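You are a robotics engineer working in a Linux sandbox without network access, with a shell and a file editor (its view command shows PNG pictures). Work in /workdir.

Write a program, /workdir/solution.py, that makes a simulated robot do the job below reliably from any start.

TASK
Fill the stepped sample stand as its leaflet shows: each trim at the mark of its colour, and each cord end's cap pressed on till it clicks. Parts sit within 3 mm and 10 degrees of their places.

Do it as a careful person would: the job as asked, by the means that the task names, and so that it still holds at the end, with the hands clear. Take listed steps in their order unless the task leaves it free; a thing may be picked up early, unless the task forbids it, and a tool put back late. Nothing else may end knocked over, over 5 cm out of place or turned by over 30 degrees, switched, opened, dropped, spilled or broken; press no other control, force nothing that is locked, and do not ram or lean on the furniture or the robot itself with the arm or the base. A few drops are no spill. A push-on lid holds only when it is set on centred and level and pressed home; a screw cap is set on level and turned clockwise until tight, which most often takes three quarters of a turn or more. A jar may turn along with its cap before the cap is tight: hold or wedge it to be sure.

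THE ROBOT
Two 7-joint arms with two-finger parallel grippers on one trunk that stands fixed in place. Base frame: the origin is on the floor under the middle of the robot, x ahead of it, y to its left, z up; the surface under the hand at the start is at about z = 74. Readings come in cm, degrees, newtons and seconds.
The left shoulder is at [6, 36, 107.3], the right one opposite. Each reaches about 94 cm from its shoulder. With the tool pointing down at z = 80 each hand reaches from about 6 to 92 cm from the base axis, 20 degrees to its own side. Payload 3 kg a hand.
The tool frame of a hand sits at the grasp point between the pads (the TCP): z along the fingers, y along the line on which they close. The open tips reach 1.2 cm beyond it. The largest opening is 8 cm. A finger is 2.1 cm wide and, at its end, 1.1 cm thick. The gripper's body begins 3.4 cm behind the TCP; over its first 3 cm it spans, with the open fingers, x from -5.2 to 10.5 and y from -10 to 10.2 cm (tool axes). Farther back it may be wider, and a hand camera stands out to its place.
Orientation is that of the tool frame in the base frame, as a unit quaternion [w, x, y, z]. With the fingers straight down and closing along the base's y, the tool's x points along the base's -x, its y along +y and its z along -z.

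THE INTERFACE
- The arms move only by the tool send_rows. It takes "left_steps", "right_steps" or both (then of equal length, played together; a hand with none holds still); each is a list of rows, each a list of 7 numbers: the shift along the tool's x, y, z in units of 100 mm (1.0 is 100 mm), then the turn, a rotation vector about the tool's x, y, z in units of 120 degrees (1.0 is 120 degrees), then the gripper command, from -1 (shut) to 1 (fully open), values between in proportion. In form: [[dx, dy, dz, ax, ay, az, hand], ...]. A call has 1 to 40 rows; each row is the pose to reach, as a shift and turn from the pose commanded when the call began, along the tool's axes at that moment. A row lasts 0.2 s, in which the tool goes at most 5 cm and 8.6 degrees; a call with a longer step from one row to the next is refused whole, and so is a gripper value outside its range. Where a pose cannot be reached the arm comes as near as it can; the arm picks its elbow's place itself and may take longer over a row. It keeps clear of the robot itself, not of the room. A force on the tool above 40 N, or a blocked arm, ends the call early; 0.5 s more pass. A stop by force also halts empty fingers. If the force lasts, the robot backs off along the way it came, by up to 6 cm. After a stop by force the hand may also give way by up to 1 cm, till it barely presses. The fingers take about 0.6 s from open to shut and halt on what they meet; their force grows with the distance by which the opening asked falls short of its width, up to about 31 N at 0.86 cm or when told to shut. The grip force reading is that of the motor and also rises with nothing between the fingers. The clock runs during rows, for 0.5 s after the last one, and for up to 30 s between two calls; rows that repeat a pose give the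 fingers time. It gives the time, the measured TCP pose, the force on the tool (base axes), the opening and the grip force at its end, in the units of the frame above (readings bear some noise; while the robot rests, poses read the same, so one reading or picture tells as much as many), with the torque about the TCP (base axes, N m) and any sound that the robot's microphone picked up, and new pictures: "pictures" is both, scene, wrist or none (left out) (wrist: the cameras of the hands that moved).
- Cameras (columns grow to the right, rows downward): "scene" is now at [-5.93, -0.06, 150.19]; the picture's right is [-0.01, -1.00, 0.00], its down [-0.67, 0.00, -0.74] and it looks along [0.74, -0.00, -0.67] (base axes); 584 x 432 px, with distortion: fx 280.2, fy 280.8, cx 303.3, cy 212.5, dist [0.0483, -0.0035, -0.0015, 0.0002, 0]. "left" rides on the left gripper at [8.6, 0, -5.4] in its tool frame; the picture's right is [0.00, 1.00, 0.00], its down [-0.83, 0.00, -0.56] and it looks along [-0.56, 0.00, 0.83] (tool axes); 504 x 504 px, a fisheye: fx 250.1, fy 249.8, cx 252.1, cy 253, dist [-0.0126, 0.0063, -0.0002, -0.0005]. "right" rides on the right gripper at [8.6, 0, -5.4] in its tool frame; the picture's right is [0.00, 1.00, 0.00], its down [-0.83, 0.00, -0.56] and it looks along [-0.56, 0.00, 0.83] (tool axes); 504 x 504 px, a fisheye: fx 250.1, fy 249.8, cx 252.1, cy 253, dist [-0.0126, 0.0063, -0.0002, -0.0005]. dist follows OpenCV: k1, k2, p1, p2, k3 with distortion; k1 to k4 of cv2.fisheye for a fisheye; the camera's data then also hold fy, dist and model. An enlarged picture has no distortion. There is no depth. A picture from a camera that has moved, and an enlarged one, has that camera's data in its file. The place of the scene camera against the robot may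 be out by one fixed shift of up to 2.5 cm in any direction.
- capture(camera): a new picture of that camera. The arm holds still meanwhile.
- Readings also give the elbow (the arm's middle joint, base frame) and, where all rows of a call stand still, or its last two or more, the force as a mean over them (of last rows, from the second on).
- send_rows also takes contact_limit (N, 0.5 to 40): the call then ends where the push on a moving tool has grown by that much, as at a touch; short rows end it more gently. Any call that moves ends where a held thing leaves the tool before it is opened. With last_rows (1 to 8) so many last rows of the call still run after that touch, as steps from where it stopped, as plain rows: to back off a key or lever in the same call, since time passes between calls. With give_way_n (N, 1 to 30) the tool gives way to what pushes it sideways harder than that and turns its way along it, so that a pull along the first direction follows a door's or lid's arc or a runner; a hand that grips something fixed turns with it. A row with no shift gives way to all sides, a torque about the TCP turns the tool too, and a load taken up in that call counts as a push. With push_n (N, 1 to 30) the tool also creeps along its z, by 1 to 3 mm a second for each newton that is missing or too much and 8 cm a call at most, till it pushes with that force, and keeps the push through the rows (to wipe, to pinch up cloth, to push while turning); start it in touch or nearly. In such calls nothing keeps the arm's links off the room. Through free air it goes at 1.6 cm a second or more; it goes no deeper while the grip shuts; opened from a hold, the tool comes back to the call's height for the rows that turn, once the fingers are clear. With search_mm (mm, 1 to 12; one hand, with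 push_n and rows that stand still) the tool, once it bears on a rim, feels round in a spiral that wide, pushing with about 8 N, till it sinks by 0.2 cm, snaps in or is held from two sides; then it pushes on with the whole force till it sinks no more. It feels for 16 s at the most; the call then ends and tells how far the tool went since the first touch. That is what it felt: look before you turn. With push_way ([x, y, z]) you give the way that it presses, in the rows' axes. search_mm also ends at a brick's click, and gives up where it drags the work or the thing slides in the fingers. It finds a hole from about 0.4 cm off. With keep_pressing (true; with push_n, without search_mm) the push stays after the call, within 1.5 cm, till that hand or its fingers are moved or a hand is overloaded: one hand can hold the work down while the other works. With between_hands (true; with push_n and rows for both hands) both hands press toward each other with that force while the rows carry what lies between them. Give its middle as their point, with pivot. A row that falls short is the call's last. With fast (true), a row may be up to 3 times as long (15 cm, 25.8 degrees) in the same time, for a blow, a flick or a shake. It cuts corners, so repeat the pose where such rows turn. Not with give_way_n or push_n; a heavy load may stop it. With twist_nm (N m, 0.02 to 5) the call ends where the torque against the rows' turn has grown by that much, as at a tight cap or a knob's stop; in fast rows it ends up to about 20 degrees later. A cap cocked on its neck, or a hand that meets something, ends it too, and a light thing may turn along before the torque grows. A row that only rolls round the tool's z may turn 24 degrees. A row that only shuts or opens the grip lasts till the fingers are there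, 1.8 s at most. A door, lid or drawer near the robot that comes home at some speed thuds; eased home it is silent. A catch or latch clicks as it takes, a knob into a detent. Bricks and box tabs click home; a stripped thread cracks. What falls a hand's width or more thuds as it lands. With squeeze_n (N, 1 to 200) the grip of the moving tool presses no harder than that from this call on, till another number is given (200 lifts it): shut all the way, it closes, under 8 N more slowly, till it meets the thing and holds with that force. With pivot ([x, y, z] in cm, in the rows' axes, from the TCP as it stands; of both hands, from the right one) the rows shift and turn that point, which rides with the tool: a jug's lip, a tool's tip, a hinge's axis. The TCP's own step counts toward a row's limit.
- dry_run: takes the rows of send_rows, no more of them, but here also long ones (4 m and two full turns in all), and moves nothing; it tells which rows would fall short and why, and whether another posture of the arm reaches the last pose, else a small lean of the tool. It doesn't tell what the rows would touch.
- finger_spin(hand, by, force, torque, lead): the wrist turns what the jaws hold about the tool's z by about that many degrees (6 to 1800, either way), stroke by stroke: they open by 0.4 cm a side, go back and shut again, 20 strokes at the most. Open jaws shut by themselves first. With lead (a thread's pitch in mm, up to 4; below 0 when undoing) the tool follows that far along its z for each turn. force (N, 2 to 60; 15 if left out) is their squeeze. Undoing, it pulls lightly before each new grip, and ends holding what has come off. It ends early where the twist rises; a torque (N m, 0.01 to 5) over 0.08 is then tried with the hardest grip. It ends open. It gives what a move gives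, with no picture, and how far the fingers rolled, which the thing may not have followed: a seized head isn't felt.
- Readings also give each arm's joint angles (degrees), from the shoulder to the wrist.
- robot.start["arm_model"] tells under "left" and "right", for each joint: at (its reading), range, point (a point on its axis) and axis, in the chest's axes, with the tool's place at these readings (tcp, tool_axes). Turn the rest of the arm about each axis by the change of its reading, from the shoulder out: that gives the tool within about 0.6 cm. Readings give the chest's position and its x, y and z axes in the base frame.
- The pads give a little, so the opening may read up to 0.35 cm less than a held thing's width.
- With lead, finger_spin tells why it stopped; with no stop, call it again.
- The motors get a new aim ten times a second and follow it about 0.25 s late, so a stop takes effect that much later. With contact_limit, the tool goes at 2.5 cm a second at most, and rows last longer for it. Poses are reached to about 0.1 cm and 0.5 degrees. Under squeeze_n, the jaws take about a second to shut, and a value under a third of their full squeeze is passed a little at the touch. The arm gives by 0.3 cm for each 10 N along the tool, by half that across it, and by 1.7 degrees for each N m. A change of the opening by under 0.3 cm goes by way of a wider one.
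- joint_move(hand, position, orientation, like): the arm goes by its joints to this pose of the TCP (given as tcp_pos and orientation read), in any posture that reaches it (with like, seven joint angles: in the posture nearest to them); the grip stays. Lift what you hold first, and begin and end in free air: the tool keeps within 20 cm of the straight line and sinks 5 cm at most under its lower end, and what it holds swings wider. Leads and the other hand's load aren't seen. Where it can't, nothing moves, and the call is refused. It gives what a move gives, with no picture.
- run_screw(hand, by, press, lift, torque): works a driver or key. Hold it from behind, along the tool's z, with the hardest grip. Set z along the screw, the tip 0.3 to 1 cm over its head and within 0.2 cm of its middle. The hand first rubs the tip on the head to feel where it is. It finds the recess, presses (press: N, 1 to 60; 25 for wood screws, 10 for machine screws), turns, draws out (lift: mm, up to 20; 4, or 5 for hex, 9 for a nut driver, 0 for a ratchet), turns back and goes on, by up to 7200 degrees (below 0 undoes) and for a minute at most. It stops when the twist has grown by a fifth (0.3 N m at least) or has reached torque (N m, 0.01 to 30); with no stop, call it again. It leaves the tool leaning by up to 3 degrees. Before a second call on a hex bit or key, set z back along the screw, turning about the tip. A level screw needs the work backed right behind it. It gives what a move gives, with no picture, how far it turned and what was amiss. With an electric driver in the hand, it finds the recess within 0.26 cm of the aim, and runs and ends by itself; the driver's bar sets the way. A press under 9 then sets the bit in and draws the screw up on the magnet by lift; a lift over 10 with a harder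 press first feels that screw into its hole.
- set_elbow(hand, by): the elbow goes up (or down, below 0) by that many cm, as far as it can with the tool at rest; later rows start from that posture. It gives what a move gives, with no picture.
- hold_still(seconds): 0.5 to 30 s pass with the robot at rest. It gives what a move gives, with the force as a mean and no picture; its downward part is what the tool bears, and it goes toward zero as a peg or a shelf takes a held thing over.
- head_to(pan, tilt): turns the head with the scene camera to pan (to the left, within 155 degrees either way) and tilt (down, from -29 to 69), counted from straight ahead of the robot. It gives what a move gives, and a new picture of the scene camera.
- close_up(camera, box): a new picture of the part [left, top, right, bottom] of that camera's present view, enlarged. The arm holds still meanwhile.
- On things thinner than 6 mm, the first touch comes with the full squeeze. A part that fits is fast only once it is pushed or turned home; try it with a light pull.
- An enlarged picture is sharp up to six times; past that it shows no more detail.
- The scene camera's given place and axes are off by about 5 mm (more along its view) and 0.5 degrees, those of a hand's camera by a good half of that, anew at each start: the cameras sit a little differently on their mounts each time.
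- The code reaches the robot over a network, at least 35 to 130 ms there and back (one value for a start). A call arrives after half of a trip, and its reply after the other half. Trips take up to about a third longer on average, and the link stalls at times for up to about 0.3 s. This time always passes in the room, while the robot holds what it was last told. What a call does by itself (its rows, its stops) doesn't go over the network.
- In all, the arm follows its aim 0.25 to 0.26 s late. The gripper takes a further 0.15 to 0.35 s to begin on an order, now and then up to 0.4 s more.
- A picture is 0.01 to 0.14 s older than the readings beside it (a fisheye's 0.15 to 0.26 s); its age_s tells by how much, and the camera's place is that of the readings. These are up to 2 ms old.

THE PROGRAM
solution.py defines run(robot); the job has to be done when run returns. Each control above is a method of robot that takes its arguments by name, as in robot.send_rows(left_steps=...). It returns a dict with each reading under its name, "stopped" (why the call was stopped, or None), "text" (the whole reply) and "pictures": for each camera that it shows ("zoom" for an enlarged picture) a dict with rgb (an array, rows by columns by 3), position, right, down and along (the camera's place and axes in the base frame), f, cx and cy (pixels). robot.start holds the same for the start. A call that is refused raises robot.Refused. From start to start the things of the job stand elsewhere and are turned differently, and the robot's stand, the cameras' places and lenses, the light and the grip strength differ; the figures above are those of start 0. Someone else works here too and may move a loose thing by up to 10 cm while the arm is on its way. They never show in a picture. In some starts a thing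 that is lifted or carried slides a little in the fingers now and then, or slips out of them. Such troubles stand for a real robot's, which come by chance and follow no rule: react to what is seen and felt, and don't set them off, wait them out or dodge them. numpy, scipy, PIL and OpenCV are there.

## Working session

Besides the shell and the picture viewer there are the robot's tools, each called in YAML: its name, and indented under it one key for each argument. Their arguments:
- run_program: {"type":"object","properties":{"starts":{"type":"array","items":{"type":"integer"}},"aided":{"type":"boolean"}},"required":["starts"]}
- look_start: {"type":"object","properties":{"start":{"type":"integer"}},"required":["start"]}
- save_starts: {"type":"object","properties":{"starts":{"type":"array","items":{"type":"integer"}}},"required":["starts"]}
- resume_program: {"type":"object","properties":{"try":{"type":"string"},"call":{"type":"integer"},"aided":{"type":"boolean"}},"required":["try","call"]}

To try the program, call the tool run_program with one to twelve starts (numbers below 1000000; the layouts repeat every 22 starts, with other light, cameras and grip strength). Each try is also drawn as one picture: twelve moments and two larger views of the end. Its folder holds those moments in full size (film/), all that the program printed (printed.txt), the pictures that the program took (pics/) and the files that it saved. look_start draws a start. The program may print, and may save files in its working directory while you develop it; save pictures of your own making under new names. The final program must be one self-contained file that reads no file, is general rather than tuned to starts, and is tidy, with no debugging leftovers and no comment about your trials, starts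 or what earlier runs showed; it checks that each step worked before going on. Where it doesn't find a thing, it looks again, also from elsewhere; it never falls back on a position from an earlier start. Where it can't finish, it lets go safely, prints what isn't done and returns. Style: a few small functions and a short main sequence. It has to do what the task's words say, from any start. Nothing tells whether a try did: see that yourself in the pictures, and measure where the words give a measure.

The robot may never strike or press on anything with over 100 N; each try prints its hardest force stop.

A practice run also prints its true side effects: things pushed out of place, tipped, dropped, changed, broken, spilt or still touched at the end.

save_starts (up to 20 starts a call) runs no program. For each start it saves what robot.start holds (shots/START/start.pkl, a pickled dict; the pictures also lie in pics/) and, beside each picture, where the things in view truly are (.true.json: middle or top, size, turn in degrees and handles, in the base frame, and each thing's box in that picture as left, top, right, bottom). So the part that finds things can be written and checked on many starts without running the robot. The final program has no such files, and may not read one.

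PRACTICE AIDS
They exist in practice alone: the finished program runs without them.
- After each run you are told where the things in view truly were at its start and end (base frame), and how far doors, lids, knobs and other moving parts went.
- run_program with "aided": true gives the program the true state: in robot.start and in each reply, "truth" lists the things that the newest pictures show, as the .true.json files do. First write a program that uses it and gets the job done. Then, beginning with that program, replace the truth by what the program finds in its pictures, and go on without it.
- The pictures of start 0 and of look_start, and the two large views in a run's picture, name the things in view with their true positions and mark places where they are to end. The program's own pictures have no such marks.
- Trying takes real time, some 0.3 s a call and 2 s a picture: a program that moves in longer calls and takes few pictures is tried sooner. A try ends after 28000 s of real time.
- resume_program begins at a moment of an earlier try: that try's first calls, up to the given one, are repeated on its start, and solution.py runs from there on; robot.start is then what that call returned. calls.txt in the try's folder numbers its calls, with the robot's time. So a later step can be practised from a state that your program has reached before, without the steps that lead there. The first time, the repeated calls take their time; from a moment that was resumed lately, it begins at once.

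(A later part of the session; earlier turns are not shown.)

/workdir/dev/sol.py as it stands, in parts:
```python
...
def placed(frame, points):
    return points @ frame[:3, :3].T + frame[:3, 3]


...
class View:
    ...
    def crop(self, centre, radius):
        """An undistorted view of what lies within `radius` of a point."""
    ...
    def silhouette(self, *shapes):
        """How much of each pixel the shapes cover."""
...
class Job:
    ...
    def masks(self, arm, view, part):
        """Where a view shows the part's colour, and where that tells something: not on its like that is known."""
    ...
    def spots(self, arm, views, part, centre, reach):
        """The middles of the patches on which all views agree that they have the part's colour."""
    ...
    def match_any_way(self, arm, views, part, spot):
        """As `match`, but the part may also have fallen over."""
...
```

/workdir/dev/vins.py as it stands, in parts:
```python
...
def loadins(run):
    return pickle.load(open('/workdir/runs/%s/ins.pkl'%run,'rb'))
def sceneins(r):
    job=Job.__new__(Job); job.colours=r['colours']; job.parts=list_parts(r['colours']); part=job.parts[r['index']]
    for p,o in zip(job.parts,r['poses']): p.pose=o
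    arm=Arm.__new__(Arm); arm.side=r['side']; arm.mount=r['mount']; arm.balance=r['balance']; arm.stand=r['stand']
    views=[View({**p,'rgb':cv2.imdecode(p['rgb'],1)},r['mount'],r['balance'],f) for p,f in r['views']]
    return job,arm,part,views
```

```bash
cd /workdir && cat dev/dbg.py dev/exp5.py dev/seg.sh dev/rs.sh dev/ed.py; ls dev runs | head -80
```

```text
# ================= DEBUG =================
import pickle as _pk, time as _time, traceback as _tb, functools as _ft
_LOGF=None; _N=[0]; _TILES=[]; _REC=[]; _T=[0.0]; _TRUTH=[None]; _DRY=['']
def _log(*a):
    global _LOGF
    if _LOGF is None: _LOGF=open('dbg.txt','w')
    print('#%d'%_N[0],*a,file=_LOGF,flush=True)
np.set_printoptions(precision=2,suppress=True,linewidth=200)
class _Proxy:
    def __init__(s,r): s.r=r; s.start=r.start; s.Refused=r.Refused
    def __getattr__(s,n):
        f=getattr(s.r,n)
        def g(**k):
            r=f(**k); _N[0]+=1; _T[0]=r.get('t',_T[0])
            if r.get('truth'): _TRUTH[0]=r['truth']
            if n=='dry_run': _DRY[0]=r['text'].replace('\n',' '); return r
            h=[l for l in r['text'].splitlines() if l.startswith('heard')]
            if r.get('stopped') or h:
                side='left' if 'left_steps' in k else 'right'
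                _log('   stop',side,(r.get('stopped') or '').replace('the force on the tool','F').replace('the commanded pose','cmd').replace('changed by as much as was asked; cmd now lies on the row\'s line, as far along as the tool got','limit')[11:130],h,np.array(r[side+'_tcp_pos']),'F',np.array(r[side+'_ft_force']),'gap',r[side+'_finger_gap'])
            return r
        return g
def _tile(crop,seen,care,pieces,text):
    im=np.uint8(np.clip(crop.rgb,0,255)); m=np.uint8(np.dstack([seen*255,seen*255,np.maximum(seen*255,(1-care)*150)])*np.where(care>0.5,1,.6)[...,None])
    cs=cv2.findContours(np.uint8(crop.silhouette(pieces)>.5),cv2.RETR_LIST,cv2.CHAIN_APPROX_NONE)[0]; cv2.drawContours(m,cs,-1,(255,0,255))
    t=cv2.resize(np.hstack([im,m]),(280,140),interpolation=cv2.INTER_AREA); cv2.putText(t,text,(2,11),0,.38,(0,255,255)); _TILES.append(t)
_fit=fit; _LAST=[None]
def fit(crops,shape,start,slack,*a):
    r=_fit(crops,shape,start,slack,*a); _LAST[0]=(crops,shape,start,slack,r); return r
def _wrap(cls,name,after):
    f=getattr(cls,name)
    def g(s,*a,**k):
        try: r=f(s,*a,**k)
        except Trouble as e: _log(name,'TROUBLE',e); raise
        after(s,r,*a,**k); return r
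    setattr(cls,name,g)
def _cl(s,r,arm,view,part,guess,slack,*a,**k):
    crops,shape,start,_,_=_LAST[0]; D=inv(guess)@r[0]; tag='held' if arm.opening==0 else 'look'
    _log('  ',tag,part,'sc %.2f'%r[1],'d',D[:3,3],rotvec(D).round(1),'at',r[0][:3,3],'gap',arm.gap)
    _tile(*crops[0],placed(r[0],shape),'%d %s %s %.2f'%(_N[0],tag,part.kind,r[1]))
    c=crops[0][0]; z=_ZOOM[0]; tr=min(_TRUTH[0],key=lambda t:norm(t['centre']-placed(r[0],np.array([0,0,part.shape[...,2].max()/2])))) if _TRUTH[0] else None
    if tr: _log('     true',np.array(tr['centre'])-placed(r[0],np.array([0,0,part.shape[...,2].max()/2])),'tilt',tr['tilt'],'yaw',tr['yaw']+90)
    _REC.append(dict(n=_N[0],tag=tag,kind=part.kind,colour=part.colour,pic={**z.picture,'rgb':cv2.imencode('.png',z.picture['rgb'])[1]},mount=arm.mount,balance=arm.balance,gap=arm.gap,shape=shape,guess=guess,slack=slack,fit=r,tool=arm.pose,stand=arm.stand,local=_LOCAL[0],truth=tr,side=arm.side,
       others=[(p.kind,p.colour,p.pose) for p in s.parts if p is not part],index=s.parts.index(part),colours=s.colours,sunk=part.sunk))
_ZOOM=[None]; _LOCAL=[None]
_wrap(Arm,'zoom',lambda s,r,*a:_ZOOM.__setitem__(0,r))
_wrap(Job,'close_look',_cl)
_wrap(Arm,'calibrate',lambda s,r:_log('cal',s.side,s.mount,s.stand[:3,3],'%.2f'%heading(s.stand)))
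def _ss(s,r,v,spot):
    if r is None: _log('   stand NOT SEEN'); _LOCAL[0]=s.stand; return
    _log('   stand',r[:3,3]-s.stand[:3,3],'%.2f'%heading(r),len(see_marks(v,r))); _LOCAL[0]=r
_wrap(Arm,'see_stand',_ss)
_wrap(Job,'lower',lambda s,r,arm,p,T:_log('   LOWER',p,r,arm.pose[:3,3]-T[:3,3],'F',np.array(arm.reply[arm.side+'_ft_force']),arm.heard,[l[-22:] for l in arm.reply['text'].splitlines() if 'first touch' in l],_J(arm)))
_wrap(Job,'feel_foot',lambda s,r,arm,p,held,seat:_log('   FOOT',(arm.pose@r)[:3,3]-(arm.pose@held)[:3,3]))
_wrap(Job,'survey',lambda s,r,w,c,b,l:_log('survey',w,c,b,'t',_T[0]))
def _tru(p,F):
    if not _TRUTH[0]: return None
    c=placed(F,p.middle); L=[t for t in _TRUTH[0] if p.kind.lower() in t['name']]
    return min(L,key=lambda t:norm(t['centre']-c)) if L else None
def _desc(p,F):
    t=_tru(p,F); c=placed(F,p.middle)
    return '%s tilt %.0f az %.0f hd %.0f'%(c,np.degrees(np.arccos(np.clip(F[2,2],-1,1))),np.degrees(np.arctan2(F[1,2],F[0,2])),heading(F))+(' | true-fit %s tilt %s yaw %s'%(np.array(t['centre'])-c,t['tilt'],t['yaw']) if t else '')
_note=Job.note
def _n(s,M):
    was={m[0] for m in M if m[0].pose is None}; _note(s,M)
    for p,score,F,sunk in M:
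        if p in was and p.pose is F: _log('   noted',p,'%.2f'%score,_desc(p,F),'sunk',sunk,'FALLEN'*int(p.fallen))
        elif score>0.55: _log('   unnoted',p,'%.2f'%score,F[:3,3])
Job.note=_n
_INS=[]
def _maw(s,r,arm,views,p,spot):
    _log('   anyway',len(views),p,'%.2f'%r[0],_desc(p,r[1]),'sunk',r[2])
    crops=[s.masks(arm,v.crop(spot,p.width/2+1.5),p) for v in views]
    if len(views)==3:
        for c in crops: _tile(*c,placed(r[1],np.maximum(p.shape,[-9,-9,r[2]])),'%d insp %s %.2f'%(_N[0],p.kind,r[0]))
    _INS.append(dict(n=_N[0],index=s.parts.index(p),colours=s.colours,spot=spot,r=r,truth=_tru(p,r[1]),stand=arm.stand,mount=arm.mount,balance=arm.balance,side=arm.side,poses=[q.pose for q in s.parts],
        views=[({**v.picture,'rgb':cv2.imencode('.png',v.picture['rgb'])[1]},v.fingers) for v in views]))
    _pk.dump(_INS,open('ins.pkl','wb'))
_wrap(Job,'match_any_way',_maw)
def _rt(tag):
    return lambda s,r,p:_log(tag,p,'%.2f'%r[0],r[1].side,'pitch %.0f'%np.degrees(np.arctan2(r[2][0,2],-r[2][2,2])),'cam %+.0f'%(-r[2][1,1]),'from',r[3][:3,3],'%.0f'%heading(r[3]@r[2]@spun(180)),'to',r[4][:3,3],'%.0f'%heading(r[4]),'t',_T[0])
_wrap(Job,'route',_rt('route')); _wrap(Job,'rescue_route',_rt('rescue'))
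_wrap(Job,'shift',lambda s,r,p:None)
_wrap(Arm,'unwind',lambda s,r,T:_log('   UNWIND',s.side,T[:3,3],'%.0f'%heading(T@spun(180)),'->',s.pose[:3,3],_J(s)))
_wrap(Arm,'go_over',lambda s,r,T,h,o:None if r else _log('   no go',s.side,s.pose[:3,3],T[:3,3],'turn %.0f'%norm(rotvec(inv(s.aim)@T)),_J(s),_DRY[0][-260:] if norm(rotvec(inv(s.aim)@T))<=75 else ''))
_wrap(Arm,'touch_down',lambda s,r,*a:_log('   touch',r,s.pose[:3,3]))
_wrap(Job,'set_down',lambda s,r,arm,p,held,seat:_log('   SETDOWN',p,_desc(p,arm.pose@held)))
_wrap(Arm,'move',lambda s,r,*a,**k:_log('   grip',s.gap,s.pose[:3,3],'F',np.array(s.reply[s.side+'_ft_force']),_J(s)) if k.get('opening')==0 else None)
_J=lambda s:np.int32(s.reply[s.side+'_joint angles'])
_send=Arm.send
def _s(s,path,options):
    r=_send(s,path,options); e=inv(path[-1])@s.pose
    if options: _log('   guard',r,s.pose[:3,3]-path[-1][:3,3]) if r else None
    elif r and (norm(e[:3,3])>0.8 or norm(rotvec(e))>1.5): _log('   OFF',s.side,s.pose[:3,3]-path[-1][:3,3],rotvec(e),_J(s),[l for l in s.reply['text'].splitlines() if 'reach' in l])
    return r
Arm.send=_s
_TR=[0]; _MAXTR=8
class _Abort(BaseException): pass
def _ti(s,*a):
    Exception.__init__(s,*a); _TR[0]+=1
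    if _TR[0]>_MAXTR: _log('ABORT at',*a); raise _Abort()
Trouble.__init__=_ti
_run=run
def run(robot):
    t=_time.time()
    try: _run(_Proxy(robot))
    except _Abort: print('abort')
    except Exception: _log(_tb.format_exc()); print('EXC',_tb.format_exc()[-300:])
    _log('NOTE',[(t['name'],t['centre'],t['yaw'],t['tilt']) for t in _TRUTH[0] or [] if t['tilt']>8]) if _TR[0] else None
    _log('end t',_T[0],'real %.0f'%(_time.time()-t))
    _pk.dump(_REC,open('rec.pkl','wb'))
    for k in range(0,len(_TILES),30):
        T=_TILES[k:k+30]; T+=[T[0]*0]*(-len(T)%5)
        cv2.imwrite('tiles%d.jpg'%(k//30),np.vstack([np.hstack(T[i:i+5]) for i in range(0,len(T),5)])[...,::-1])

import os
_st=int(os.path.basename(os.getcwd()).split('start')[-1]) if 'start' in os.getcwd() else 0
_rng=np.random.default_rng(_st+int(os.path.basename(os.getcwd())[:3])*100 if 'start' in os.getcwd() else 0)
_MAXTR=16; _pick=Job.pick; _lu=Job.line_up
_DROP=[int(_rng.integers(0,4)),int(_rng.integers(4,7)),int(_rng.integers(7,16))]
def _dl(s,arm,part,held,seat,*a):
    k=s.parts.index(part)
    if k in _DROP and not part.fallen:
        _DROP.remove(k); target=arm.stand@pose((0 if part.flat else -3,0,part.entry+1.3))@seat@inv(held)
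        h=s.safe_height(arm,part,target,3); f=min(_rng.uniform(0.15,1.25),1); A=raised(arm.aim,max(h-arm.aim[2,3],0)); way=inv(A)@(raised(target,max(h-target[2,3],0)) if f<1 else target)
        at=lambda f:A@pose(way[:3,3]*f,turn(*rotvec(way)*f))
        if f==1: arm.travel(target,h); arm.move(arm.aim@pose((0,0,0),turn(0,_rng.choice([-1,1])*_rng.uniform(5,15),0)),opening=part.width+1,rest=2)
        else: arm.move(A,at(max(f-.12,0)),rest=0); arm.move(at(f),step=1.2,opening=part.width+1,rest=1)
        arm.move(arm.aim,opening=0,rest=2); _log('DROP',part,'%.2f'%f,arm.pose[:3,3])
    return _lu(s,arm,part,held,seat,*a)
Job.line_up=_dl
# seg.sh dir from to [width]
awk -v a=$2 -v b=$3 '{n=substr($1,2)+0} n>=a && n<=b' $1/dbg.txt | sed 's/  */ /g; s/\[ /[/g; s/ \]/]/g' | cut -c1-${4:-150}
for d in "$@"; do echo "== $d"; grep -h "DROP\|anyway 3\|rescue\|SETDOWN\|TROUBLE\|no go.*reach\|Traceback\|OFF.*reach\|end t" $d/dbg.txt | grep -v "^#[0-9]* shift TROUBLE it slipped" | sed 's/  */ /g; s/\[ /[/g; s/ \]/]/g' | cut -c1-${W:-150}; done
class Ed:
    def __init__(s,f='/workdir/dev/sol.py'): s.f=f; s.t=open(f).read()
    def rep(s,a,b):
        assert s.t.count(a)==1,(s.t.count(a),a); s.t=s.t.replace(a,b)
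    def between(s,a,b,new):
        assert s.t.count(a)==1,(s.t.count(a),a); i=s.t.index(a); j=s.t.index(b,i+1) if b else len(s.t); s.t=s.t[:i]+new+s.t[j:]
    def save(s): open(s.f,'w').write(s.t)
dev:
__pycache__
base.py
dbg.py
ed.py
exp1.py
exp2.py
exp3.py
exp4.py
exp5.py
mk.sh
mont.py
offl.py
rs.sh
see.py
seg.sh
sol.py
sol_v1.py
sol_v2.py
sol_v3.py
summ.py
survey.py
tcal.py
tcap.py
tcover.py
tcross.py
tcross2.py
tcross3.py
tplan.py
vfail.py
vins.py

runs:
002_start0
003_start0
004_start0
005_start0
006_start0
007_start0
008_start0
008_start1
009_start0
009_start1
009_start10
009_start13
009_start14
009_start17
009_start19
009_start2
009_start3
009_start5
009_start7
009_start8
010_start0
011_start0
011_start3
012_start0
012_start1
012_start2
012_start3
012_start5
012_start7
013_start0
013_start1
014_start0
014_start1
014_start2
014_start3
015_start0
015_start1
015_start2
015_start3
015_start4
015_start5
016_start22
016_start3
016_start4
016_start6
016_start7
016_start8
```

```bash
cd /workdir && cp dev/sol.py dev/sol_v4.py && cp dev/sol.py solution.py && cat dev/summ.py | head -50
```

```text
import sys,glob,re,numpy as np
np.set_printoptions(precision=2,suppress=True,linewidth=200)
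def vec(s): return np.array([float(v) for v in s.split()])
G={};L={};H={}
for d in sorted(sum([glob.glob(p) for p in sys.argv[1:]],[])):
    ls=open(d+'/dbg.txt').read().splitlines(); n=s=0; ev=[]; part=''
    for i,l in enumerate(ls):
        if ' route ' in l: part=' '.join(l.split()[2:4]); kind=part.split()[1]
        if 'LOWER' in l:
            n+=1; s+='ch:' in l or "[' [" in l; e=vec(re.search(r'(?:True|False) \[(.*?)\]',l)[1])
            if 'False' in l: ev.append(l.split()[0]+' '+part+' stuck %s'%e)
            else: L.setdefault(kind,[]).append([*e,'ch:' in l or "[' [" in l])
        if 'FOOT' in l or 'TROUBLE' in l and 'shift' in l or 'NOT SEEN' in l or 'Traceback' in l or 'NOTE' in l: ev.append(' '.join(l.split())[:110])
        if ' grip ' in l and 'guard True' in ls[i-1]: G.setdefault(kind,[]).append(vec(re.search(r'\[(.*?)\]',ls[i-1])[1]))
        if '   held ' in l:
            sc=float(re.search(r'sc (\S+)',l)[1]); m=re.findall(r'\[(.*?)\]',l); D=vec(m[0]); R=vec(m[1])
            t=vec(re.search(r'\[(.*?)\]',ls[i+1])[1]) if ' true ' in ls[i+1] else None
            if t is not None: H.setdefault(kind,[]).append(t)
            if sc<.8 or abs(D).max()>.22 or abs(R).max()>4 or t is not None and abs(t-[0,.03,.12]).max()>.22: ev.append('%s %s held sc %.2f d %s %s true %s'%(l.split()[0],part,sc,D,R,' '.join(ls[i+1].split()[2:]) if t is not None else ''))
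        if '  look ' in l:
            sc=float(re.search(r'sc (\S+)',l)[1]); D=vec(re.findall(r'\[(.*?)\]',l)[0])
            if sc<.62 or abs(D).max()>.5: ev.append(' '.join(l.split())[:70])
        if ' stand [' in l and abs(vec(re.search(r'\[(.*?)\]',l)[1])).max()>.35: ev.append(' '.join(l.split()))
    print(d[5:],'lowers',n,'searches',s,ls[-1]); [print('    ',e) for e in ev]
for name,T in (('grip err',G),('lower',L),('held true-fit',H)):
    print(name,'; '.join('%s %s±%s'%(k,np.mean(v,0),np.std(v,0)[:3]) for k,v in T.items()))
```

run_program:
  starts: [35,36,37,38,39,40]

```text
start 35: the program ran to its end; ended at 915 s after 645 calls; force stops 0; side effects: none; picture: runs/025_start35/film.png
truly, at the start (base frame, cm): d-ring middle [71.4, 32.7, 76.2], turned -108.0 degrees; d-ring middle [83.6, 36.8, 76.3], turned -108.0 degrees; d-ring middle [86.3, 28.0, 76.4], turned -108.0 degrees; d-ring middle [73.7, 39.9, 76.6], turned -108.0 degrees; strap slider middle [81.4, 29.5, 76.3], turned -108.0 degrees; strap slider middle [78.7, 38.3, 76.3], turned -108.0 degrees; strap slider middle [88.6, 35.2, 76.3], turned -108.0 degrees; cord end bell middle [79.3, -33.1, 76.2], turned -98.0 degrees; cord end bell middle [80.8, -22.8, 76.2], turned -98.0 degrees; cord end bell middle [80.1, -27.9, 76.2], turned -98.0 degrees; cord bead middle [62.5, -2.1, 75.1], turned -118.0 degrees; cord bead middle [65.0, 9.2, 75.1], turned -91.0 degrees; cord bead middle [64.8, 2.7, 75.1], turned -83.0 degrees; cord end cap middle [73.8, -27.0, 75.8], turned -98.0 degrees; cord end cap middle [73.0, -32.1, 75.8], turned -98.0 degrees; cord end cap middle [74.5, -21.9, 75.8], turned -98.0 degrees
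truly, at the end (base frame, cm): d-ring middle [88.6, 12.8, 80.1], turned -90.0 degrees; d-ring middle [88.6, 6.4, 80.2], turned -90.0 degrees; d-ring middle [88.7, -0.6, 80.3], turned -90.0 degrees; d-ring middle [88.7, -8.2, 80.5], turned -90.0 degrees; strap slider middle [83.2, 10.7, 78.6], turned -90.0 degrees; strap slider middle [83.2, 2.3, 78.6], turned -90.0 degrees; strap slider middle [83.1, -6.7, 78.6], turned -90.0 degrees; cord end bell middle [77.3, 13.9, 76.9], turned -90.0 degrees; cord end bell middle [77.2, 9.2, 76.9], turned 93.0 degrees; cord end bell middle [77.2, 4.4, 76.9], turned -103.0 degrees; cord bead middle [77.3, -0.8, 76.7], turned -104.0 degrees; cord bead middle [77.3, -5.6, 76.7], turned -90.0 degrees; cord bead middle [77.3, -10.4, 76.7], turned -82.0 degrees; cord end cap middle [77.3, 13.9, 78.6], turned -97.0 degrees; cord end cap middle [77.2, 9.2, 78.6], turned -95.0 degrees; cord end cap middle [77.2, 4.4, 78.6], turned -97.0 degrees
orange slider: stopped in row 10 (left hand): the held thing left the tool; the commanded pose is now the measured one
blue bell: stopped in row 10 (right hand): the held thing left the tool; the commanded pose is now the measured one

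start 36: the program ran to its end; ended at 779 s after 533 calls; force stops 0; side effects: none; picture: runs/025_start36/film.png
truly, at the start (base frame, cm): d-ring middle [70.1, 26.8, 76.2], turned -91.0 degrees; d-ring middle [80.6, 34.2, 76.3], turned -91.0 degrees; d-ring middle [85.7, 26.5, 76.4], turned -91.0 degrees; d-ring middle [70.2, 34.4, 76.6], turned -91.0 degrees; strap slider middle [80.5, 26.6, 76.3], turned -91.0 degrees; strap slider middle [75.4, 34.3, 76.3], turned -91.0 degrees; strap slider middle [85.8, 34.1, 76.3], turned -91.0 degrees; cord end bell middle [71.9, -28.3, 76.2], turned -76.0 degrees; cord end bell middle [69.4, -18.2, 76.2], turned -76.0 degrees; cord end bell middle [70.7, -23.2, 76.2], turned -76.0 degrees; cord bead middle [65.8, -11.0, 75.1], turned -100.0 degrees; cord bead middle [64.1, 10.6, 75.1], turned -63.0 degrees; cord bead middle [66.3, -2.6, 75.1], turned -122.0 degrees; cord end cap middle [64.5, -24.8, 75.8], turned -76.0 degrees; cord end cap middle [65.7, -29.9, 75.8], turned -76.0 degrees; cord end cap middle [63.2, -19.8, 75.8], turned -76.0 degrees
truly, at the end (base frame, cm): d-ring middle [88.7, 12.8, 80.1], turned -91.0 degrees; d-ring middle [88.7, 6.4, 80.2], turned -90.0 degrees; d-ring middle [88.7, -0.6, 80.3], turned -90.0 degrees; d-ring middle [88.7, -8.2, 80.5], turned -90.0 degrees; strap slider middle [83.2, 10.8, 78.6], turned -90.0 degrees; strap slider middle [83.2, 2.4, 78.6], turned -90.0 degrees; strap slider middle [83.2, -6.6, 78.6], turned -90.0 degrees; cord end bell middle [77.4, 13.9, 76.9], turned -45.0 degrees; cord end bell middle [77.4, 9.2, 76.9], turned -75.0 degrees; cord end bell middle [77.3, 4.3, 76.9], turned -46.0 degrees; cord bead middle [77.3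, -0.7, 76.7], turned -78.0 degrees; cord bead middle [77.3, -5.6, 76.7], turned -64.0 degrees; cord bead middle [77.4, -10.4, 76.7], turned -107.0 degrees; cord end cap middle [77.4, 13.9, 78.6], turned -67.0 degrees; cord end cap middle [77.4, 9.2, 78.6], turned -61.0 degrees; cord end cap middle [77.3, 4.3, 78.6], turned -76.0 degrees

start 37: the program ran to its end; ended at 723 s after 500 calls; force stops 0; side effects: none; picture: runs/025_start37/film.png
truly, at the start (base frame, cm): d-ring middle [65.0, 24.8, 76.2], turned -69.0 degrees; d-ring middle [72.1, 35.6, 76.3], turned -69.0 degrees; d-ring middle [79.6, 30.3, 76.4], turned -69.0 degrees; d-ring middle [62.3, 32.0, 76.6], turned -69.0 degrees; strap slider middle [74.7, 28.5, 76.3], turned -69.0 degrees; strap slider middle [67.2, 33.8, 76.3], turned -69.0 degrees; strap slider middle [76.9, 37.4, 76.3], turned -69.0 degrees; cord end bell middle [79.2, -32.8, 76.2], turned -99.0 degrees; cord end bell middle [80.9, -22.6, 76.2], turned -99.0 degrees; cord end bell middle [80.0, -27.7, 76.2], turned -99.0 degrees; cord bead middle [77.1, -16.0, 75.1], turned -96.0 degrees; cord bead middle [66.3, 10.2, 75.1], turned -68.0 degrees; cord bead middle [64.8, 1.3, 75.1], turned -95.0 degrees; cord end cap middle [73.7, -26.7, 75.8], turned -99.0 degrees; cord end cap middle [72.9, -31.8, 75.8], turned -99.0 degrees; cord end cap middle [74.6, -21.5, 75.8], turned -99.0 degrees
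truly, at the end (base frame, cm): d-ring middle [88.5, 12.7, 80.1], turned -90.0 degrees; d-ring middle [88.5, 6.4, 80.2], turned -90.0 degrees; d-ring middle [88.5, -0.6, 80.3], turned -90.0 degrees; d-ring middle [88.6, -8.3, 80.5], turned -90.0 degrees; strap slider middle [83.0, 10.7, 78.6], turned -90.0 degrees; strap slider middle [83.0, 2.4, 78.6], turned -90.0 degrees; strap slider middle [83.0, -6.6, 78.6], turned -90.0 degrees; cord end bell middle [77.1, 13.9, 76.9], turned -91.0 degrees; cord end bell middle [77.1, 9.2, 76.9], turned -61.0 degrees; cord end bell middle [77.1, 4.4, 76.9], turned -100.0 degrees; cord bead middle [77.2, -0.9, 76.7], turned -95.0 degrees; cord bead middle [77.1, -5.7, 76.7], turned -80.0 degrees; cord bead middle [77.2, -10.4, 76.7], turned -95.0 degrees; cord end cap middle [77.1, 13.9, 78.6], turned -98.0 degrees; cord end cap middle [77.1, 9.2, 78.6], turned -98.0 degrees; cord end cap middle [77.1, 4.4, 78.6], turned -99.0 degrees

start 38: the program ran to its end; ended at 812 s after 525 calls; force stops 0; side effects: none; picture: runs/025_start38/film.png
truly, at the start (base frame, cm): d-ring middle [65.2, 25.0, 76.2], turned -91.0 degrees; d-ring middle [75.8, 32.4, 76.3], turned -91.0 degrees; d-ring middle [80.8, 24.6, 76.4], turned -91.0 degrees; d-ring middle [65.4, 32.6, 76.6], turned -91.0 degrees; strap slider middle [75.6, 24.8, 76.3], turned -91.0 degrees; strap slider middle [70.6, 32.5, 76.3], turned -91.0 degrees; strap slider middle [81.0, 32.2, 76.3], turned -91.0 degrees; cord end bell middle [72.6, -29.7, 76.2], turned -94.0 degrees; cord end bell middle [73.3, -19.4, 76.2], turned -94.0 degrees; cord end bell middle [73.0, -24.6, 76.2], turned -94.0 degrees; cord bead middle [68.4, -8.6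, 75.1], turned -76.0 degrees; cord bead middle [66.2, 10.5, 75.1], turned -98.0 degrees; cord bead middle [65.8, 2.2, 75.1], turned -69.0 degrees; cord end cap middle [66.6, -24.1, 75.8], turned -94.0 degrees; cord end cap middle [66.2, -29.3, 75.8], turned -94.0 degrees; cord end cap middle [67.0, -18.9, 75.8], turned -94.0 degrees
truly, at the end (base frame, cm): d-ring middle [88.6, 12.8, 80.1], turned -91.0 degrees; d-ring middle [88.6, 6.5, 80.2], turned -90.0 degrees; d-ring middle [88.6, -0.6, 80.3], turned -90.0 degrees; d-ring middle [88.7, -8.1, 80.5], turned -90.0 degrees; strap slider middle [83.1, 10.8, 78.6], turned -90.0 degrees; strap slider middle [83.1, 2.4, 78.6], turned -90.0 degrees; strap slider middle [83.2, -6.5, 78.6], turned -90.0 degrees; cord end bell middle [77.2, 14.0, 76.9], turned -82.0 degrees; cord end bell middle [77.2, 9.2, 76.9], turned -108.0 degrees; cord end bell middle [77.2, 4.4, 76.9], turned -94.0 degrees; cord bead middle [77.3, -0.8, 76.7], turned -53.0 degrees; cord bead middle [77.2, -5.6, 76.7], turned -107.0 degrees; cord bead middle [77.3, -10.4, 76.7], turned -70.0 degrees; cord end cap middle [77.2, 14.0, 78.6], turned -91.0 degrees; cord end cap middle [77.2, 9.2, 78.6], turned -92.0 degrees; cord end cap middle [77.2, 4.4, 78.6], turned -93.0 degrees

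start 39: the program ran to its end; ended at 762 s after 520 calls; force stops 0; side effects: none; picture: runs/025_start39/film.png
truly, at the start (base frame, cm): d-ring middle [64.8, 26.6, 76.2], turned -81.0 degrees; d-ring middle [73.8, 35.7, 76.3], turned -81.0 degrees; d-ring middle [80.2, 29.0, 76.4], turned -81.0 degrees; d-ring middle [63.6, 34.1, 76.6], turned -81.0 degrees; strap slider middle [75.0, 28.2, 76.3], turned -81.0 degrees; strap slider middle [68.7, 34.9, 76.3], turned -81.0 degrees; strap slider middle [79.0, 36.6, 76.3], turned -81.0 degrees; cord end bell middle [85.0, -30.7, 76.2], turned -81.0 degrees; cord end bell middle [83.3, -20.5, 76.2], turned -81.0 degrees; cord end bell middle [84.2, -25.6, 76.2], turned -81.0 degrees; cord bead middle [64.8, -2.9, 75.1], turned -119.0 degrees; cord bead middle [69.4, 8.7, 75.1], turned -102.0 degrees; cord bead middle [68.4, 3.7, 75.1], turned -103.0 degrees; cord end cap middle [77.9, -26.6, 75.8], turned -81.0 degrees; cord end cap middle [78.7, -31.8, 75.8], turned -81.0 degrees; cord end cap middle [77.0, -21.5, 75.8], turned -81.0 degrees
truly, at the end (base frame, cm): d-ring middle [88.5, 12.7, 80.1], turned -91.0 degrees; d-ring middle [88.4, 6.4, 80.2], turned -91.0 degrees; d-ring middle [88.3, -0.7, 80.3], turned -91.0 degrees; d-ring middle [88.2, -8.2, 80.5], turned -91.0 degrees; strap slider middle [83.0, 10.9, 78.6], turned -91.0 degrees; strap slider middle [82.8, 2.4, 78.6], turned -91.0 degrees; strap slider middle [82.7, -6.5, 78.6], turned -91.0 degrees; cord end bell middle [77.1, 14.1, 76.9], turned -52.0 degrees; cord end bell middle [77.0, 9.4, 76.9], turned -82.0 degrees; cord end bell middle [77.0, 4.6, 76.9], turned -111.0 degrees; cord bead middle [76.8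, -0.7, 76.7], turned -104.0 degrees; cord bead middle [76.8, -5.5, 76.7], turned -81.0 degrees; cord bead middle [76.8, -10.2, 76.7], turned -113.0 degrees; cord end cap middle [77.1, 14.1, 78.6], turned -76.0 degrees; cord end cap middle [77.0, 9.4, 78.6], turned -83.0 degrees; cord end cap middle [77.0, 4.6, 78.6], turned -84.0 degrees

start 40: the program ran to its end; ended at 780 s after 535 calls; force stops 0; side effects: none; picture: runs/025_start40/film.png
truly, at the start (base frame, cm): d-ring middle [65.8, 24.1, 76.2], turned -81.0 degrees; d-ring middle [74.9, 33.2, 76.3], turned -81.0 degrees; d-ring middle [81.2, 26.4, 76.4], turned -81.0 degrees; d-ring middle [64.6, 31.6, 76.6], turned -81.0 degrees; strap slider middle [76.1, 25.7, 76.3], turned -81.0 degrees; strap slider middle [69.8, 32.4, 76.3], turned -81.0 degrees; strap slider middle [80.1, 34.0, 76.3], turned -81.0 degrees; cord end bell middle [82.9, -31.6, 76.2], turned -66.0 degrees; cord end bell middle [78.6, -22.1, 76.2], turned -66.0 degrees; cord end bell middle [80.8, -26.8, 76.2], turned -66.0 degrees; cord bead middle [68.6, -5.1, 75.1], turned -51.0 degrees; cord bead middle [64.4, 7.5, 75.1], turned -54.0 degrees; cord bead middle [69.2, 2.5, 75.1], turned -106.0 degrees; cord end cap middle [75.0, -29.5, 75.8], turned -66.0 degrees; cord end cap middle [77.1, -34.2, 75.8], turned -66.0 degrees; cord end cap middle [72.8, -24.8, 75.8], turned -66.0 degrees
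truly, at the end (base frame, cm): d-ring middle [88.6, 12.8, 80.1], turned -90.0 degrees; d-ring middle [88.6, 6.4, 80.2], turned -90.0 degrees; d-ring middle [88.6, -0.6, 80.3], turned -90.0 degrees; d-ring middle [88.6, -8.1, 80.5], turned -90.0 degrees; strap slider middle [83.0, 10.8, 78.6], turned -90.0 degrees; strap slider middle [83.0, 2.5, 78.6], turned -90.0 degrees; strap slider middle [83.1, -6.5, 78.6], turned -90.0 degrees; cord end bell middle [77.1, 14.0, 76.9], turned -38.0 degrees; cord end bell middle [77.1, 9.2, 76.9], turned -66.0 degrees; cord end bell middle [77.1, 4.5, 76.9], turned -50.0 degrees; cord bead middle [77.2, -0.7, 76.7], turned -29.0 degrees; cord bead middle [77.1, -5.6, 76.7], turned -63.0 degrees; cord bead middle [77.2, -10.4, 76.7], turned -91.0 degrees; cord end cap middle [77.1, 14.0, 78.6], turned -50.0 degrees; cord end cap middle [77.1, 9.2, 78.6], turned -65.0 degrees; cord end cap middle [77.1, 4.5, 78.6], turned -63.0 degrees
```

View /workdir/runs/025_start35/film.png

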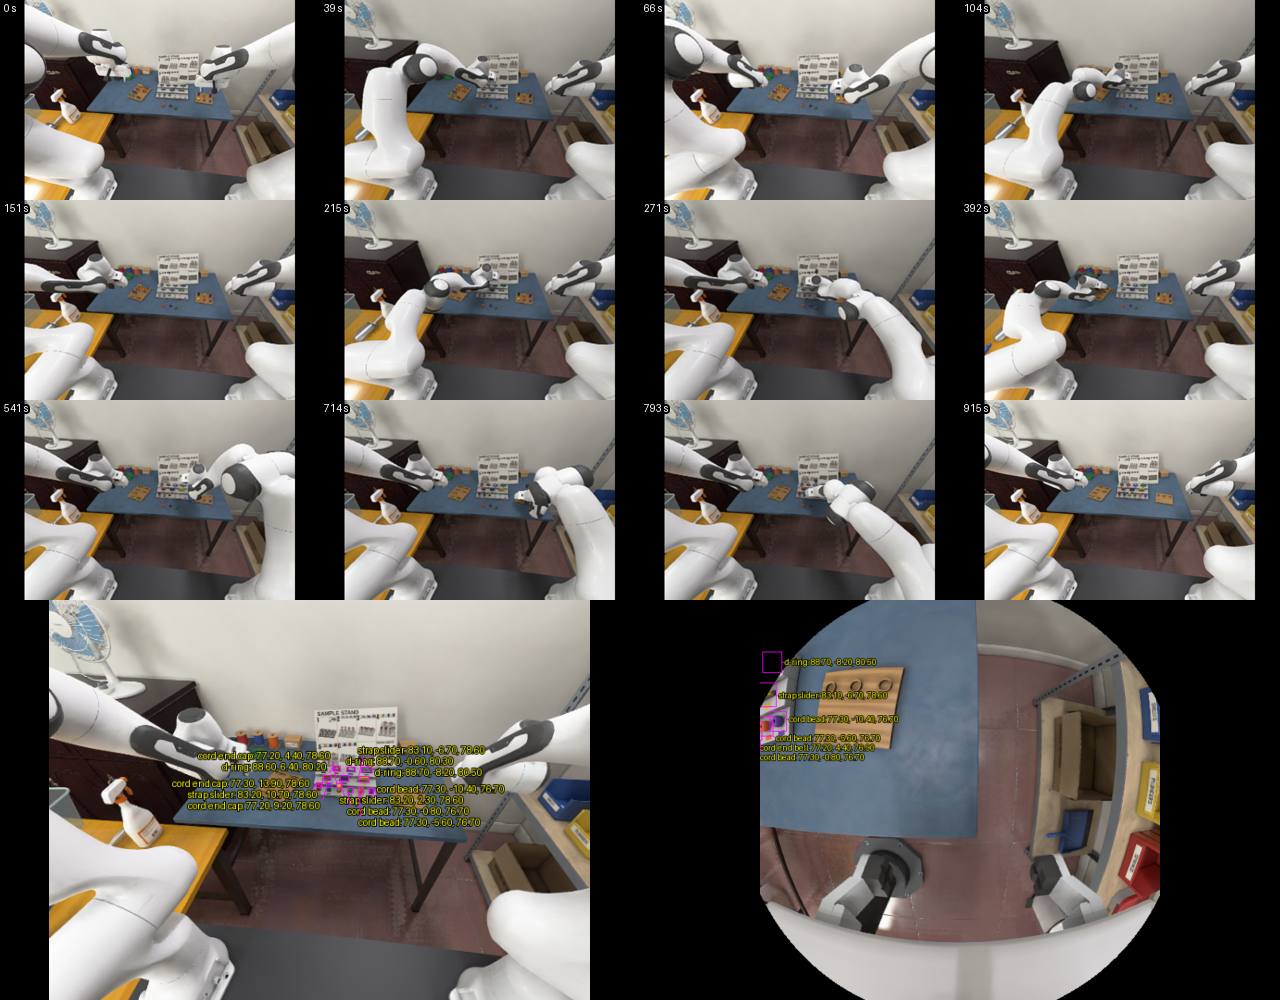

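```bash
cd /workdir && cat dev/vfail.py dev/vins.py dev/tcover.py dev/offl.py
```

```text
from vins import *
T=[]
for a in sys.argv[2:]:
    st,idx=a.split(':'); best=None
    for r in loadins('%s_start%s'%(sys.argv[1],st)):
        if r['index']==int(idx) and r['truth'] is not None:
            d=norm(np.array(r['truth']['centre'])-r['spot'])
            if d<2.5 and (best is None or len(r['views'])>len(best['views'])): best=r
    if best is None: print(a,'none'); continue
    r=best; job,arm,part,views=sceneins(r); F=r['r'][1]; ims=[]
    for v in (views[0],views[-1]):
        c=v.crop(r['spot'],4.2); im=np.uint8(np.clip(c.rgb,0,255)).copy()
        cv2.drawContours(im,cv2.findContours(np.uint8(c.silhouette(placed(F,part.shape))>.5),cv2.RETR_LIST,cv2.CHAIN_APPROX_NONE)[0],-1,(255,0,255)); ims.append(im)
    im=np.hstack(ims); cv2.putText(im,a,(2,12),0,.45,(0,255,255)); T.append(im)
    print(a,part,r['n'],len(views),'sc %.2f'%r['r'][0],placed(F,part.middle),'tilt %.0f'%np.degrees(np.arccos(F[2,2])),'x',F[:3,0],'true',r['truth']['centre'],r['truth']['tilt'])
T+=[T[0]*0]*(-len(T)%3)
cv2.imwrite('/tmp/v.png',np.vstack([np.hstack(T[i:i+3]) for i in range(0,len(T),3)])[...,::-1])
from offl import *
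def loadins(run):
    return pickle.load(open('/workdir/runs/%s/ins.pkl'%run,'rb'))
def sceneins(r):
    job=Job.__new__(Job); job.colours=r['colours']; job.parts=list_parts(r['colours']); part=job.parts[r['index']]
    for p,o in zip(job.parts,r['poses']): p.pose=o
    arm=Arm.__new__(Arm); arm.side=r['side']; arm.mount=r['mount']; arm.balance=r['balance']; arm.stand=r['stand']
    views=[View({**p,'rgb':cv2.imdecode(p['rgb'],1)},r['mount'],r['balance'],f) for p,f in r['views']]
    return job,arm,part,views
from tplan import *
from multiprocessing import Pool
def one(seed):
    rng=np.random.default_rng(seed); job=world(); k=rng.choice(16); p=job.parts[k]
    for j in range(k):
        q=job.parts[j]
        if q.kind!=p.kind or rng.random()<.5:
            if q.flat or q.kind=='bell': job.collars.append(placed(q.pose,np.minimum(q.holder(),(9,9,.6))))
            q.pose=job.arms[0].stand@q.home; q.done=q.on_stand=True
    if p.flat or p.kind=='bell': job.collars.append(placed(p.pose,np.minimum(p.holder(),(9,9,.6))))
    pts=job.obstacles(job.arms[0],type('P',(),dict(kind='x',fallen=True,colour=''))) 
    own=p.pose; p.fallen=True; pts=job.obstacles(job.arms[0],p)
    where='own' if rng.random()<.6 else 'stand'
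    for _ in range(200):
        xy=own[:2,3]+rng.normal(0,2.2,2) if where=='own' else placed(job.arms[0].stand@p.home,np.zeros(3))[:2]+rng.normal(0,3,2)
        F=pose((*xy,0),turn(0,0,rng.uniform(0,360))@turn(0,90,0))@pose(-p.middle)
        S=placed(F,p.shape).reshape(-1,3); L=level(job.arms[0].stand,S)
        if np.ptp(L)>0: continue
        z=own[2,3] if where=='own' and L[0]<74.5 else L[0]
        F=raised(F,z-S[:,2].min()); S=placed(F,p.shape*(1,1,1)); S=np.vstack([S.reshape(-1,3),S.mean(1),placed(F,p.middle)])
        if norm(S[:,None]-pts,axis=-1).min()>0.5: break
    else: return None
    p.pose=F; r=job.rescue_route(p)
    return p.kind,where,r[0],abs(r[2][1,1])<.5
if __name__=='__main__':
    R=[r for r in Pool(8).map(one,range(200)) if r]
    for kind in('D-ring','slider','bell','cap','bead'):
        for w in('own','stand'):
            m=np.array([r[2] for r in R if r[:2]==(kind,w)]); print(kind,w,len(m),'ok %d'%(m>-0.1).sum(),'cross %d'%sum(r[3] for r in R if r[:2]==(kind,w)),np.sort(m)[:6].round(2))
import sys; sys.path.insert(0,'/workdir/dev')
import sol; from sol import *
import pickle,glob,types
np.set_printoptions(precision=2,suppress=True,linewidth=200)
def load(pat):
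    for f in sorted(glob.glob(pat+'/rec.pkl')):
        for r in pickle.load(open(f,'rb')): r['run']=f.split('/')[-2]; yield r
def scene(r):
    job=Job.__new__(Job); job.colours=r['colours']; job.parts=list_parts(r['colours']); part=job.parts[r['index']]; part.sunk=r['sunk']
    for p,o in zip([p for p in job.parts if p is not part],r['others']): p.pose=o[2]
    arm=Arm.__new__(Arm); arm.side=r['side']; arm.mount=r['mount']; arm.balance=r['balance']; arm.stand=r['stand']
    q=Rotation.from_matrix(r['tool'][:3,:3]).as_quat(); arm.reply={arm.side+'_tcp_pos':r['tool'][:3,3],arm.side+'_orientation':[q[3],*q[:3]],arm.side+'_finger_gap':r['gap']}
    view=arm.view({**r['pic'],'rgb':cv2.imdecode(r['pic']['rgb'],1)}); return job,arm,part,view
import json
def picture(f):
    d=json.load(open(f[:-4]+'.json')); d=dict(d.get('camera',d)); d['rgb']=cv2.imread(f)[...,::-1].copy(); return d
```

```bash
cd /workdir && rm -f /tmp/v.png; python3 dev/vfail.py 024 1:2 2:2 3:0 3:5 4:2 4:5 6:3 7:1 9:0 9:8; cat dev/tplan.py | head -40
```

```text
1:2 blue D-ring 179 3 sc 0.91 [83.2  21.   75.46] tilt 0 x [ 0.99 -0.16  0.  ] true [83.2, 21.0, 75.5] 0
2:2 blue D-ring 178 3 sc 0.88 [77.48 18.2  76.46] tilt 74 x [ 1.    0.05 -0.  ] true [77.4, 18.2, 76.4] 74
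3:0 black D-ring 158 3 sc 0.60 [83.75 18.5  75.53] tilt 124 x [ 0.98 -0.21  0.07] true [83.7, 18.7, 75.3] 0
3:5 purple slider 510 3 sc 0.66 [80.7  27.76 77.12] tilt 33 x [-0.99 -0.1   0.  ] true [80.7, 27.8, 77.0] 90
4:2 blue D-ring 178 3 sc 0.90 [77.68 21.1  75.13] tilt 65 x [ 0.1   0.43 -0.9 ] true [77.7, 21.1, 75.2] 65
4:5 purple slider 431 3 sc 0.87 [82.1  19.4  74.27] tilt 90 x [-0.01 -0.01 -1.  ] true [82.1, 19.4, 74.2] 90
6:3 green D-ring 103 3 sc 0.57 [88.74 -8.2  78.59] tilt 175 x [-1.    0.04 -0.09] true [87.3, -8.1, 79.5] 107
7:1 red D-ring 154 3 sc 0.81 [78.97 30.35 76.69] tilt 10 x [-0.96 -0.29 -0.01] true [79.0, 30.5, 76.6] 12
9:0 black D-ring 158 3 sc 0.54 [76.97 18.84 75.22] tilt 0 x [ 1.   -0.07  0.  ] true [77.0, 19.0, 75.3] 0
9:8 blue bell 689 3 sc 0.91 [ 91.08 -19.3   74.95] tilt 79 x [ 0.37 -0.33 -0.87] true [91.1, -19.3, 75.0] 79
from offl import *
import time
class R: start={s+k:v for s in('left','right') for k,v in (('_tcp_pos',[60,0,90]),('_orientation',[0,1,0,0]))}
cols='black red blue green orange purple yellow red blue yellow green orange purple'.split()
def world():
    job=Job(R()); job.colours=cols; job.parts=list_parts(cols)
    for a in job.arms: a.stand=pose((75,1.8,75.5))
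    P=[(67.8,25.7),(74.7,36.5),(82.3,31.3),(65,32.8),(77.5,29.4),(69.9,34.6),(79.6,38.4),(80.9,-34.7),(83.7,-24.7),(82.3,-29.7),(76.2,-27.9),(74.7,-32.9),(77.6,-22.9),(67.4,-11.2),(67.9,-3.3),(64.3,1.5)]
    for p,xy in zip(job.parts,P): p.pose=pose((*xy,73.9 if p.kind=='bead' else 74.8))@spun(21*p.flat)
    return job
def show(tag,p,r,t): print(tag,p,'%.2f'%r[0],r[1].side,'p %.0f'%np.degrees(np.arctan2(r[2][0,2],-r[2][2,2])),'cam %+d'%np.sign(-r[2][1,1]),'yaw %.0f'%heading(r[3]@r[2]@spun(180)),'to',r[4][:3,3],'%.2f'%r[4][2,2],'%.1fs'%(time.time()-t))
if __name__=='__main__':
  job=world()
  for k in (0,3,6,7,13):
    t=time.time(); show('route',job.parts[k],job.route(job.parts[k]),t)
  for k in (0,4,7,10,13):
    for where,yaw,tilt in ((None,0,90),(None,100,90),((66,8),180,90),(None,0,180)):
        job=world(); p=job.parts[k]
        if tilt==180 and p.kind not in('bell','cap'): continue
        xy=p.pose[:2,3] if where is None else where; z=p.pose[2,3] if where is None else 73.9
        F=pose((*xy,0),turn(0,0,yaw)@turn(0,tilt,0))@pose(-p.middle); p.pose=raised(F,z-placed(F,p.shape)[...,2].min()); p.fallen=True
        t=time.time(); show('resc %s %d %d'%(where,yaw,tilt),p,job.rescue_route(p),t)
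```

View /tmp/v.png

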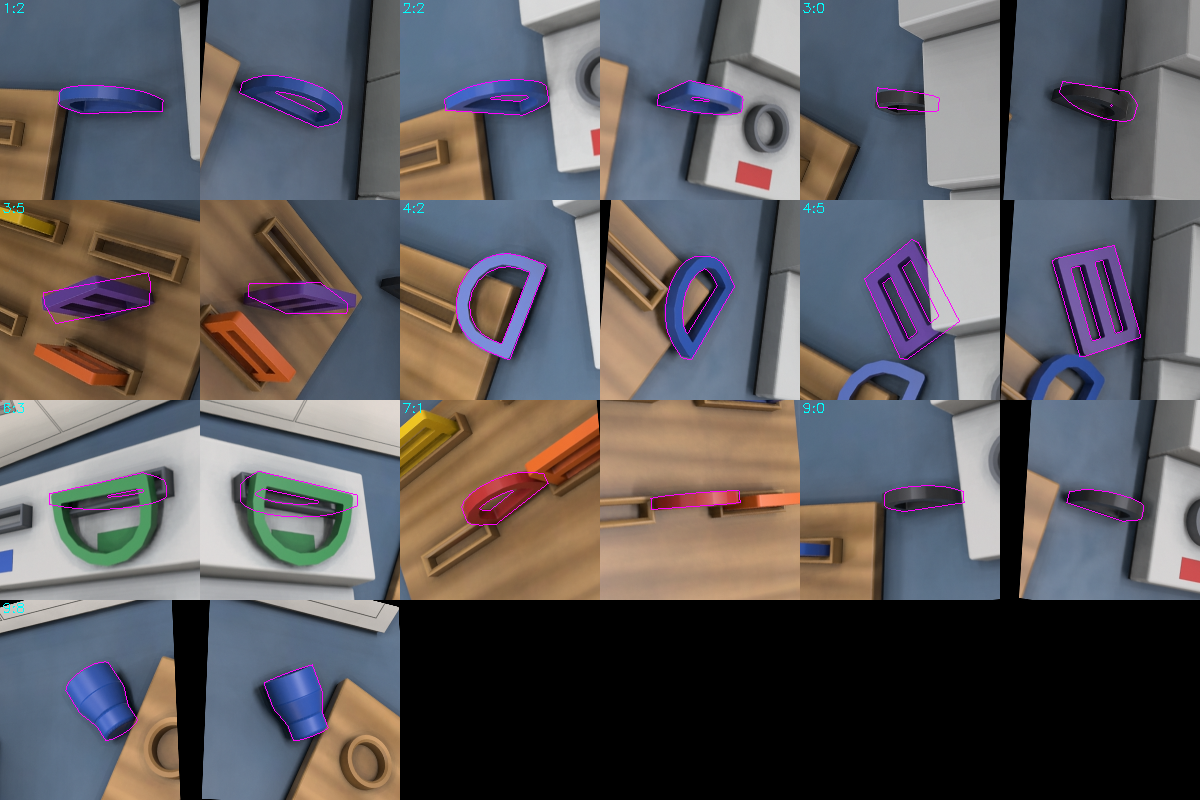

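```bash
cd /workdir && cat > dev/vmask.py <<'EOF'
from vins import *
def pickrec(run,a):
    st,idx=a.split(':'); best=None
    for r in loadins('%s_start%s'%(run,st)):
        if r['index']==int(idx) and r['truth'] is not None:
            d=norm(np.array(r['truth']['centre'])-r['spot'])
            if d<2.5 and (best is None or len(r['views'])>len(best['views'])): best=r
    return best
if __name__=='__main__':
  T=[]
  for a in sys.argv[2:]:
    r=pickrec(sys.argv[1],a); job,arm,part,views=sceneins(r); part.pose=None
    spot=(job.spots(arm,views,part,r['spot'],(4,4))+[r['spot']])[0]
    sc,F,sunk=job.match_any_way(arm,views,part,spot); row=[]
    crops=job.crops(arm,views,part,spot) if hasattr(job,'crops') else [job.masks(arm,v.crop(spot,part.width/2+1.5),part) for v in views]
    for c,seen,care in crops:
        im=np.uint8(np.clip(c.rgb,0,255)); m=np.uint8(np.dstack([seen*255,seen*255,np.maximum(seen*255,(1-care)*150)])*np.where(care>0.5,1,.6)[...,None]).copy()
        cv2.drawContours(m,cv2.findContours(np.uint8(c.silhouette(placed(F,part.shape))>.5),cv2.RETR_LIST,cv2.CHAIN_APPROX_NONE)[0],-1,(255,0,255))
        row.append(cv2.resize(np.hstack([im,m]),(320,160)))
    T.append(np.hstack(row)); print(a,part,'spot',spot,'sc %.2f'%sc,placed(F,part.middle),'tilt %.0f'%np.degrees(np.arccos(F[2,2])),'true',r['truth']['centre'],r['truth']['tilt'])
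  cv2.imwrite('/tmp/v.png',np.vstack(T)[...,::-1])
EOF
rm -f /tmp/v.png; python3 dev/vmask.py 024 3:0 9:0 6:3 3:5; grep -h " grip " runs/023_start23/dbg.txt | awk '{print $3}' | tr '\n' ' '
```

```text
3:0 black D-ring spot [83.81 18.77 75.73] sc 0.60 [83.76 18.46 75.44] tilt 132 true [83.7, 18.7, 75.3] 0
9:0 black D-ring spot [77.02 19.59 75.42] sc 0.54 [76.97 18.85 75.22] tilt 0 true [77.0, 19.0, 75.3] 0
6:3 green D-ring spot [88.33 -8.04 79.64] sc 0.57 [88.73 -8.2  78.59] tilt 175 true [87.3, -8.1, 79.5] 107
3:5 purple slider spot [80.7  27.81 77.  ] sc 0.67 [80.71 27.75 77.12] tilt 32 true [80.7, 27.8, 77.0] 90
2.92 4.88 4.93 3.42 4.12 4.12 4.15 3.42 4.92 2.11 2.08 2.13 2.05 2.03 2.03 2.15 2.13 2.2 
```

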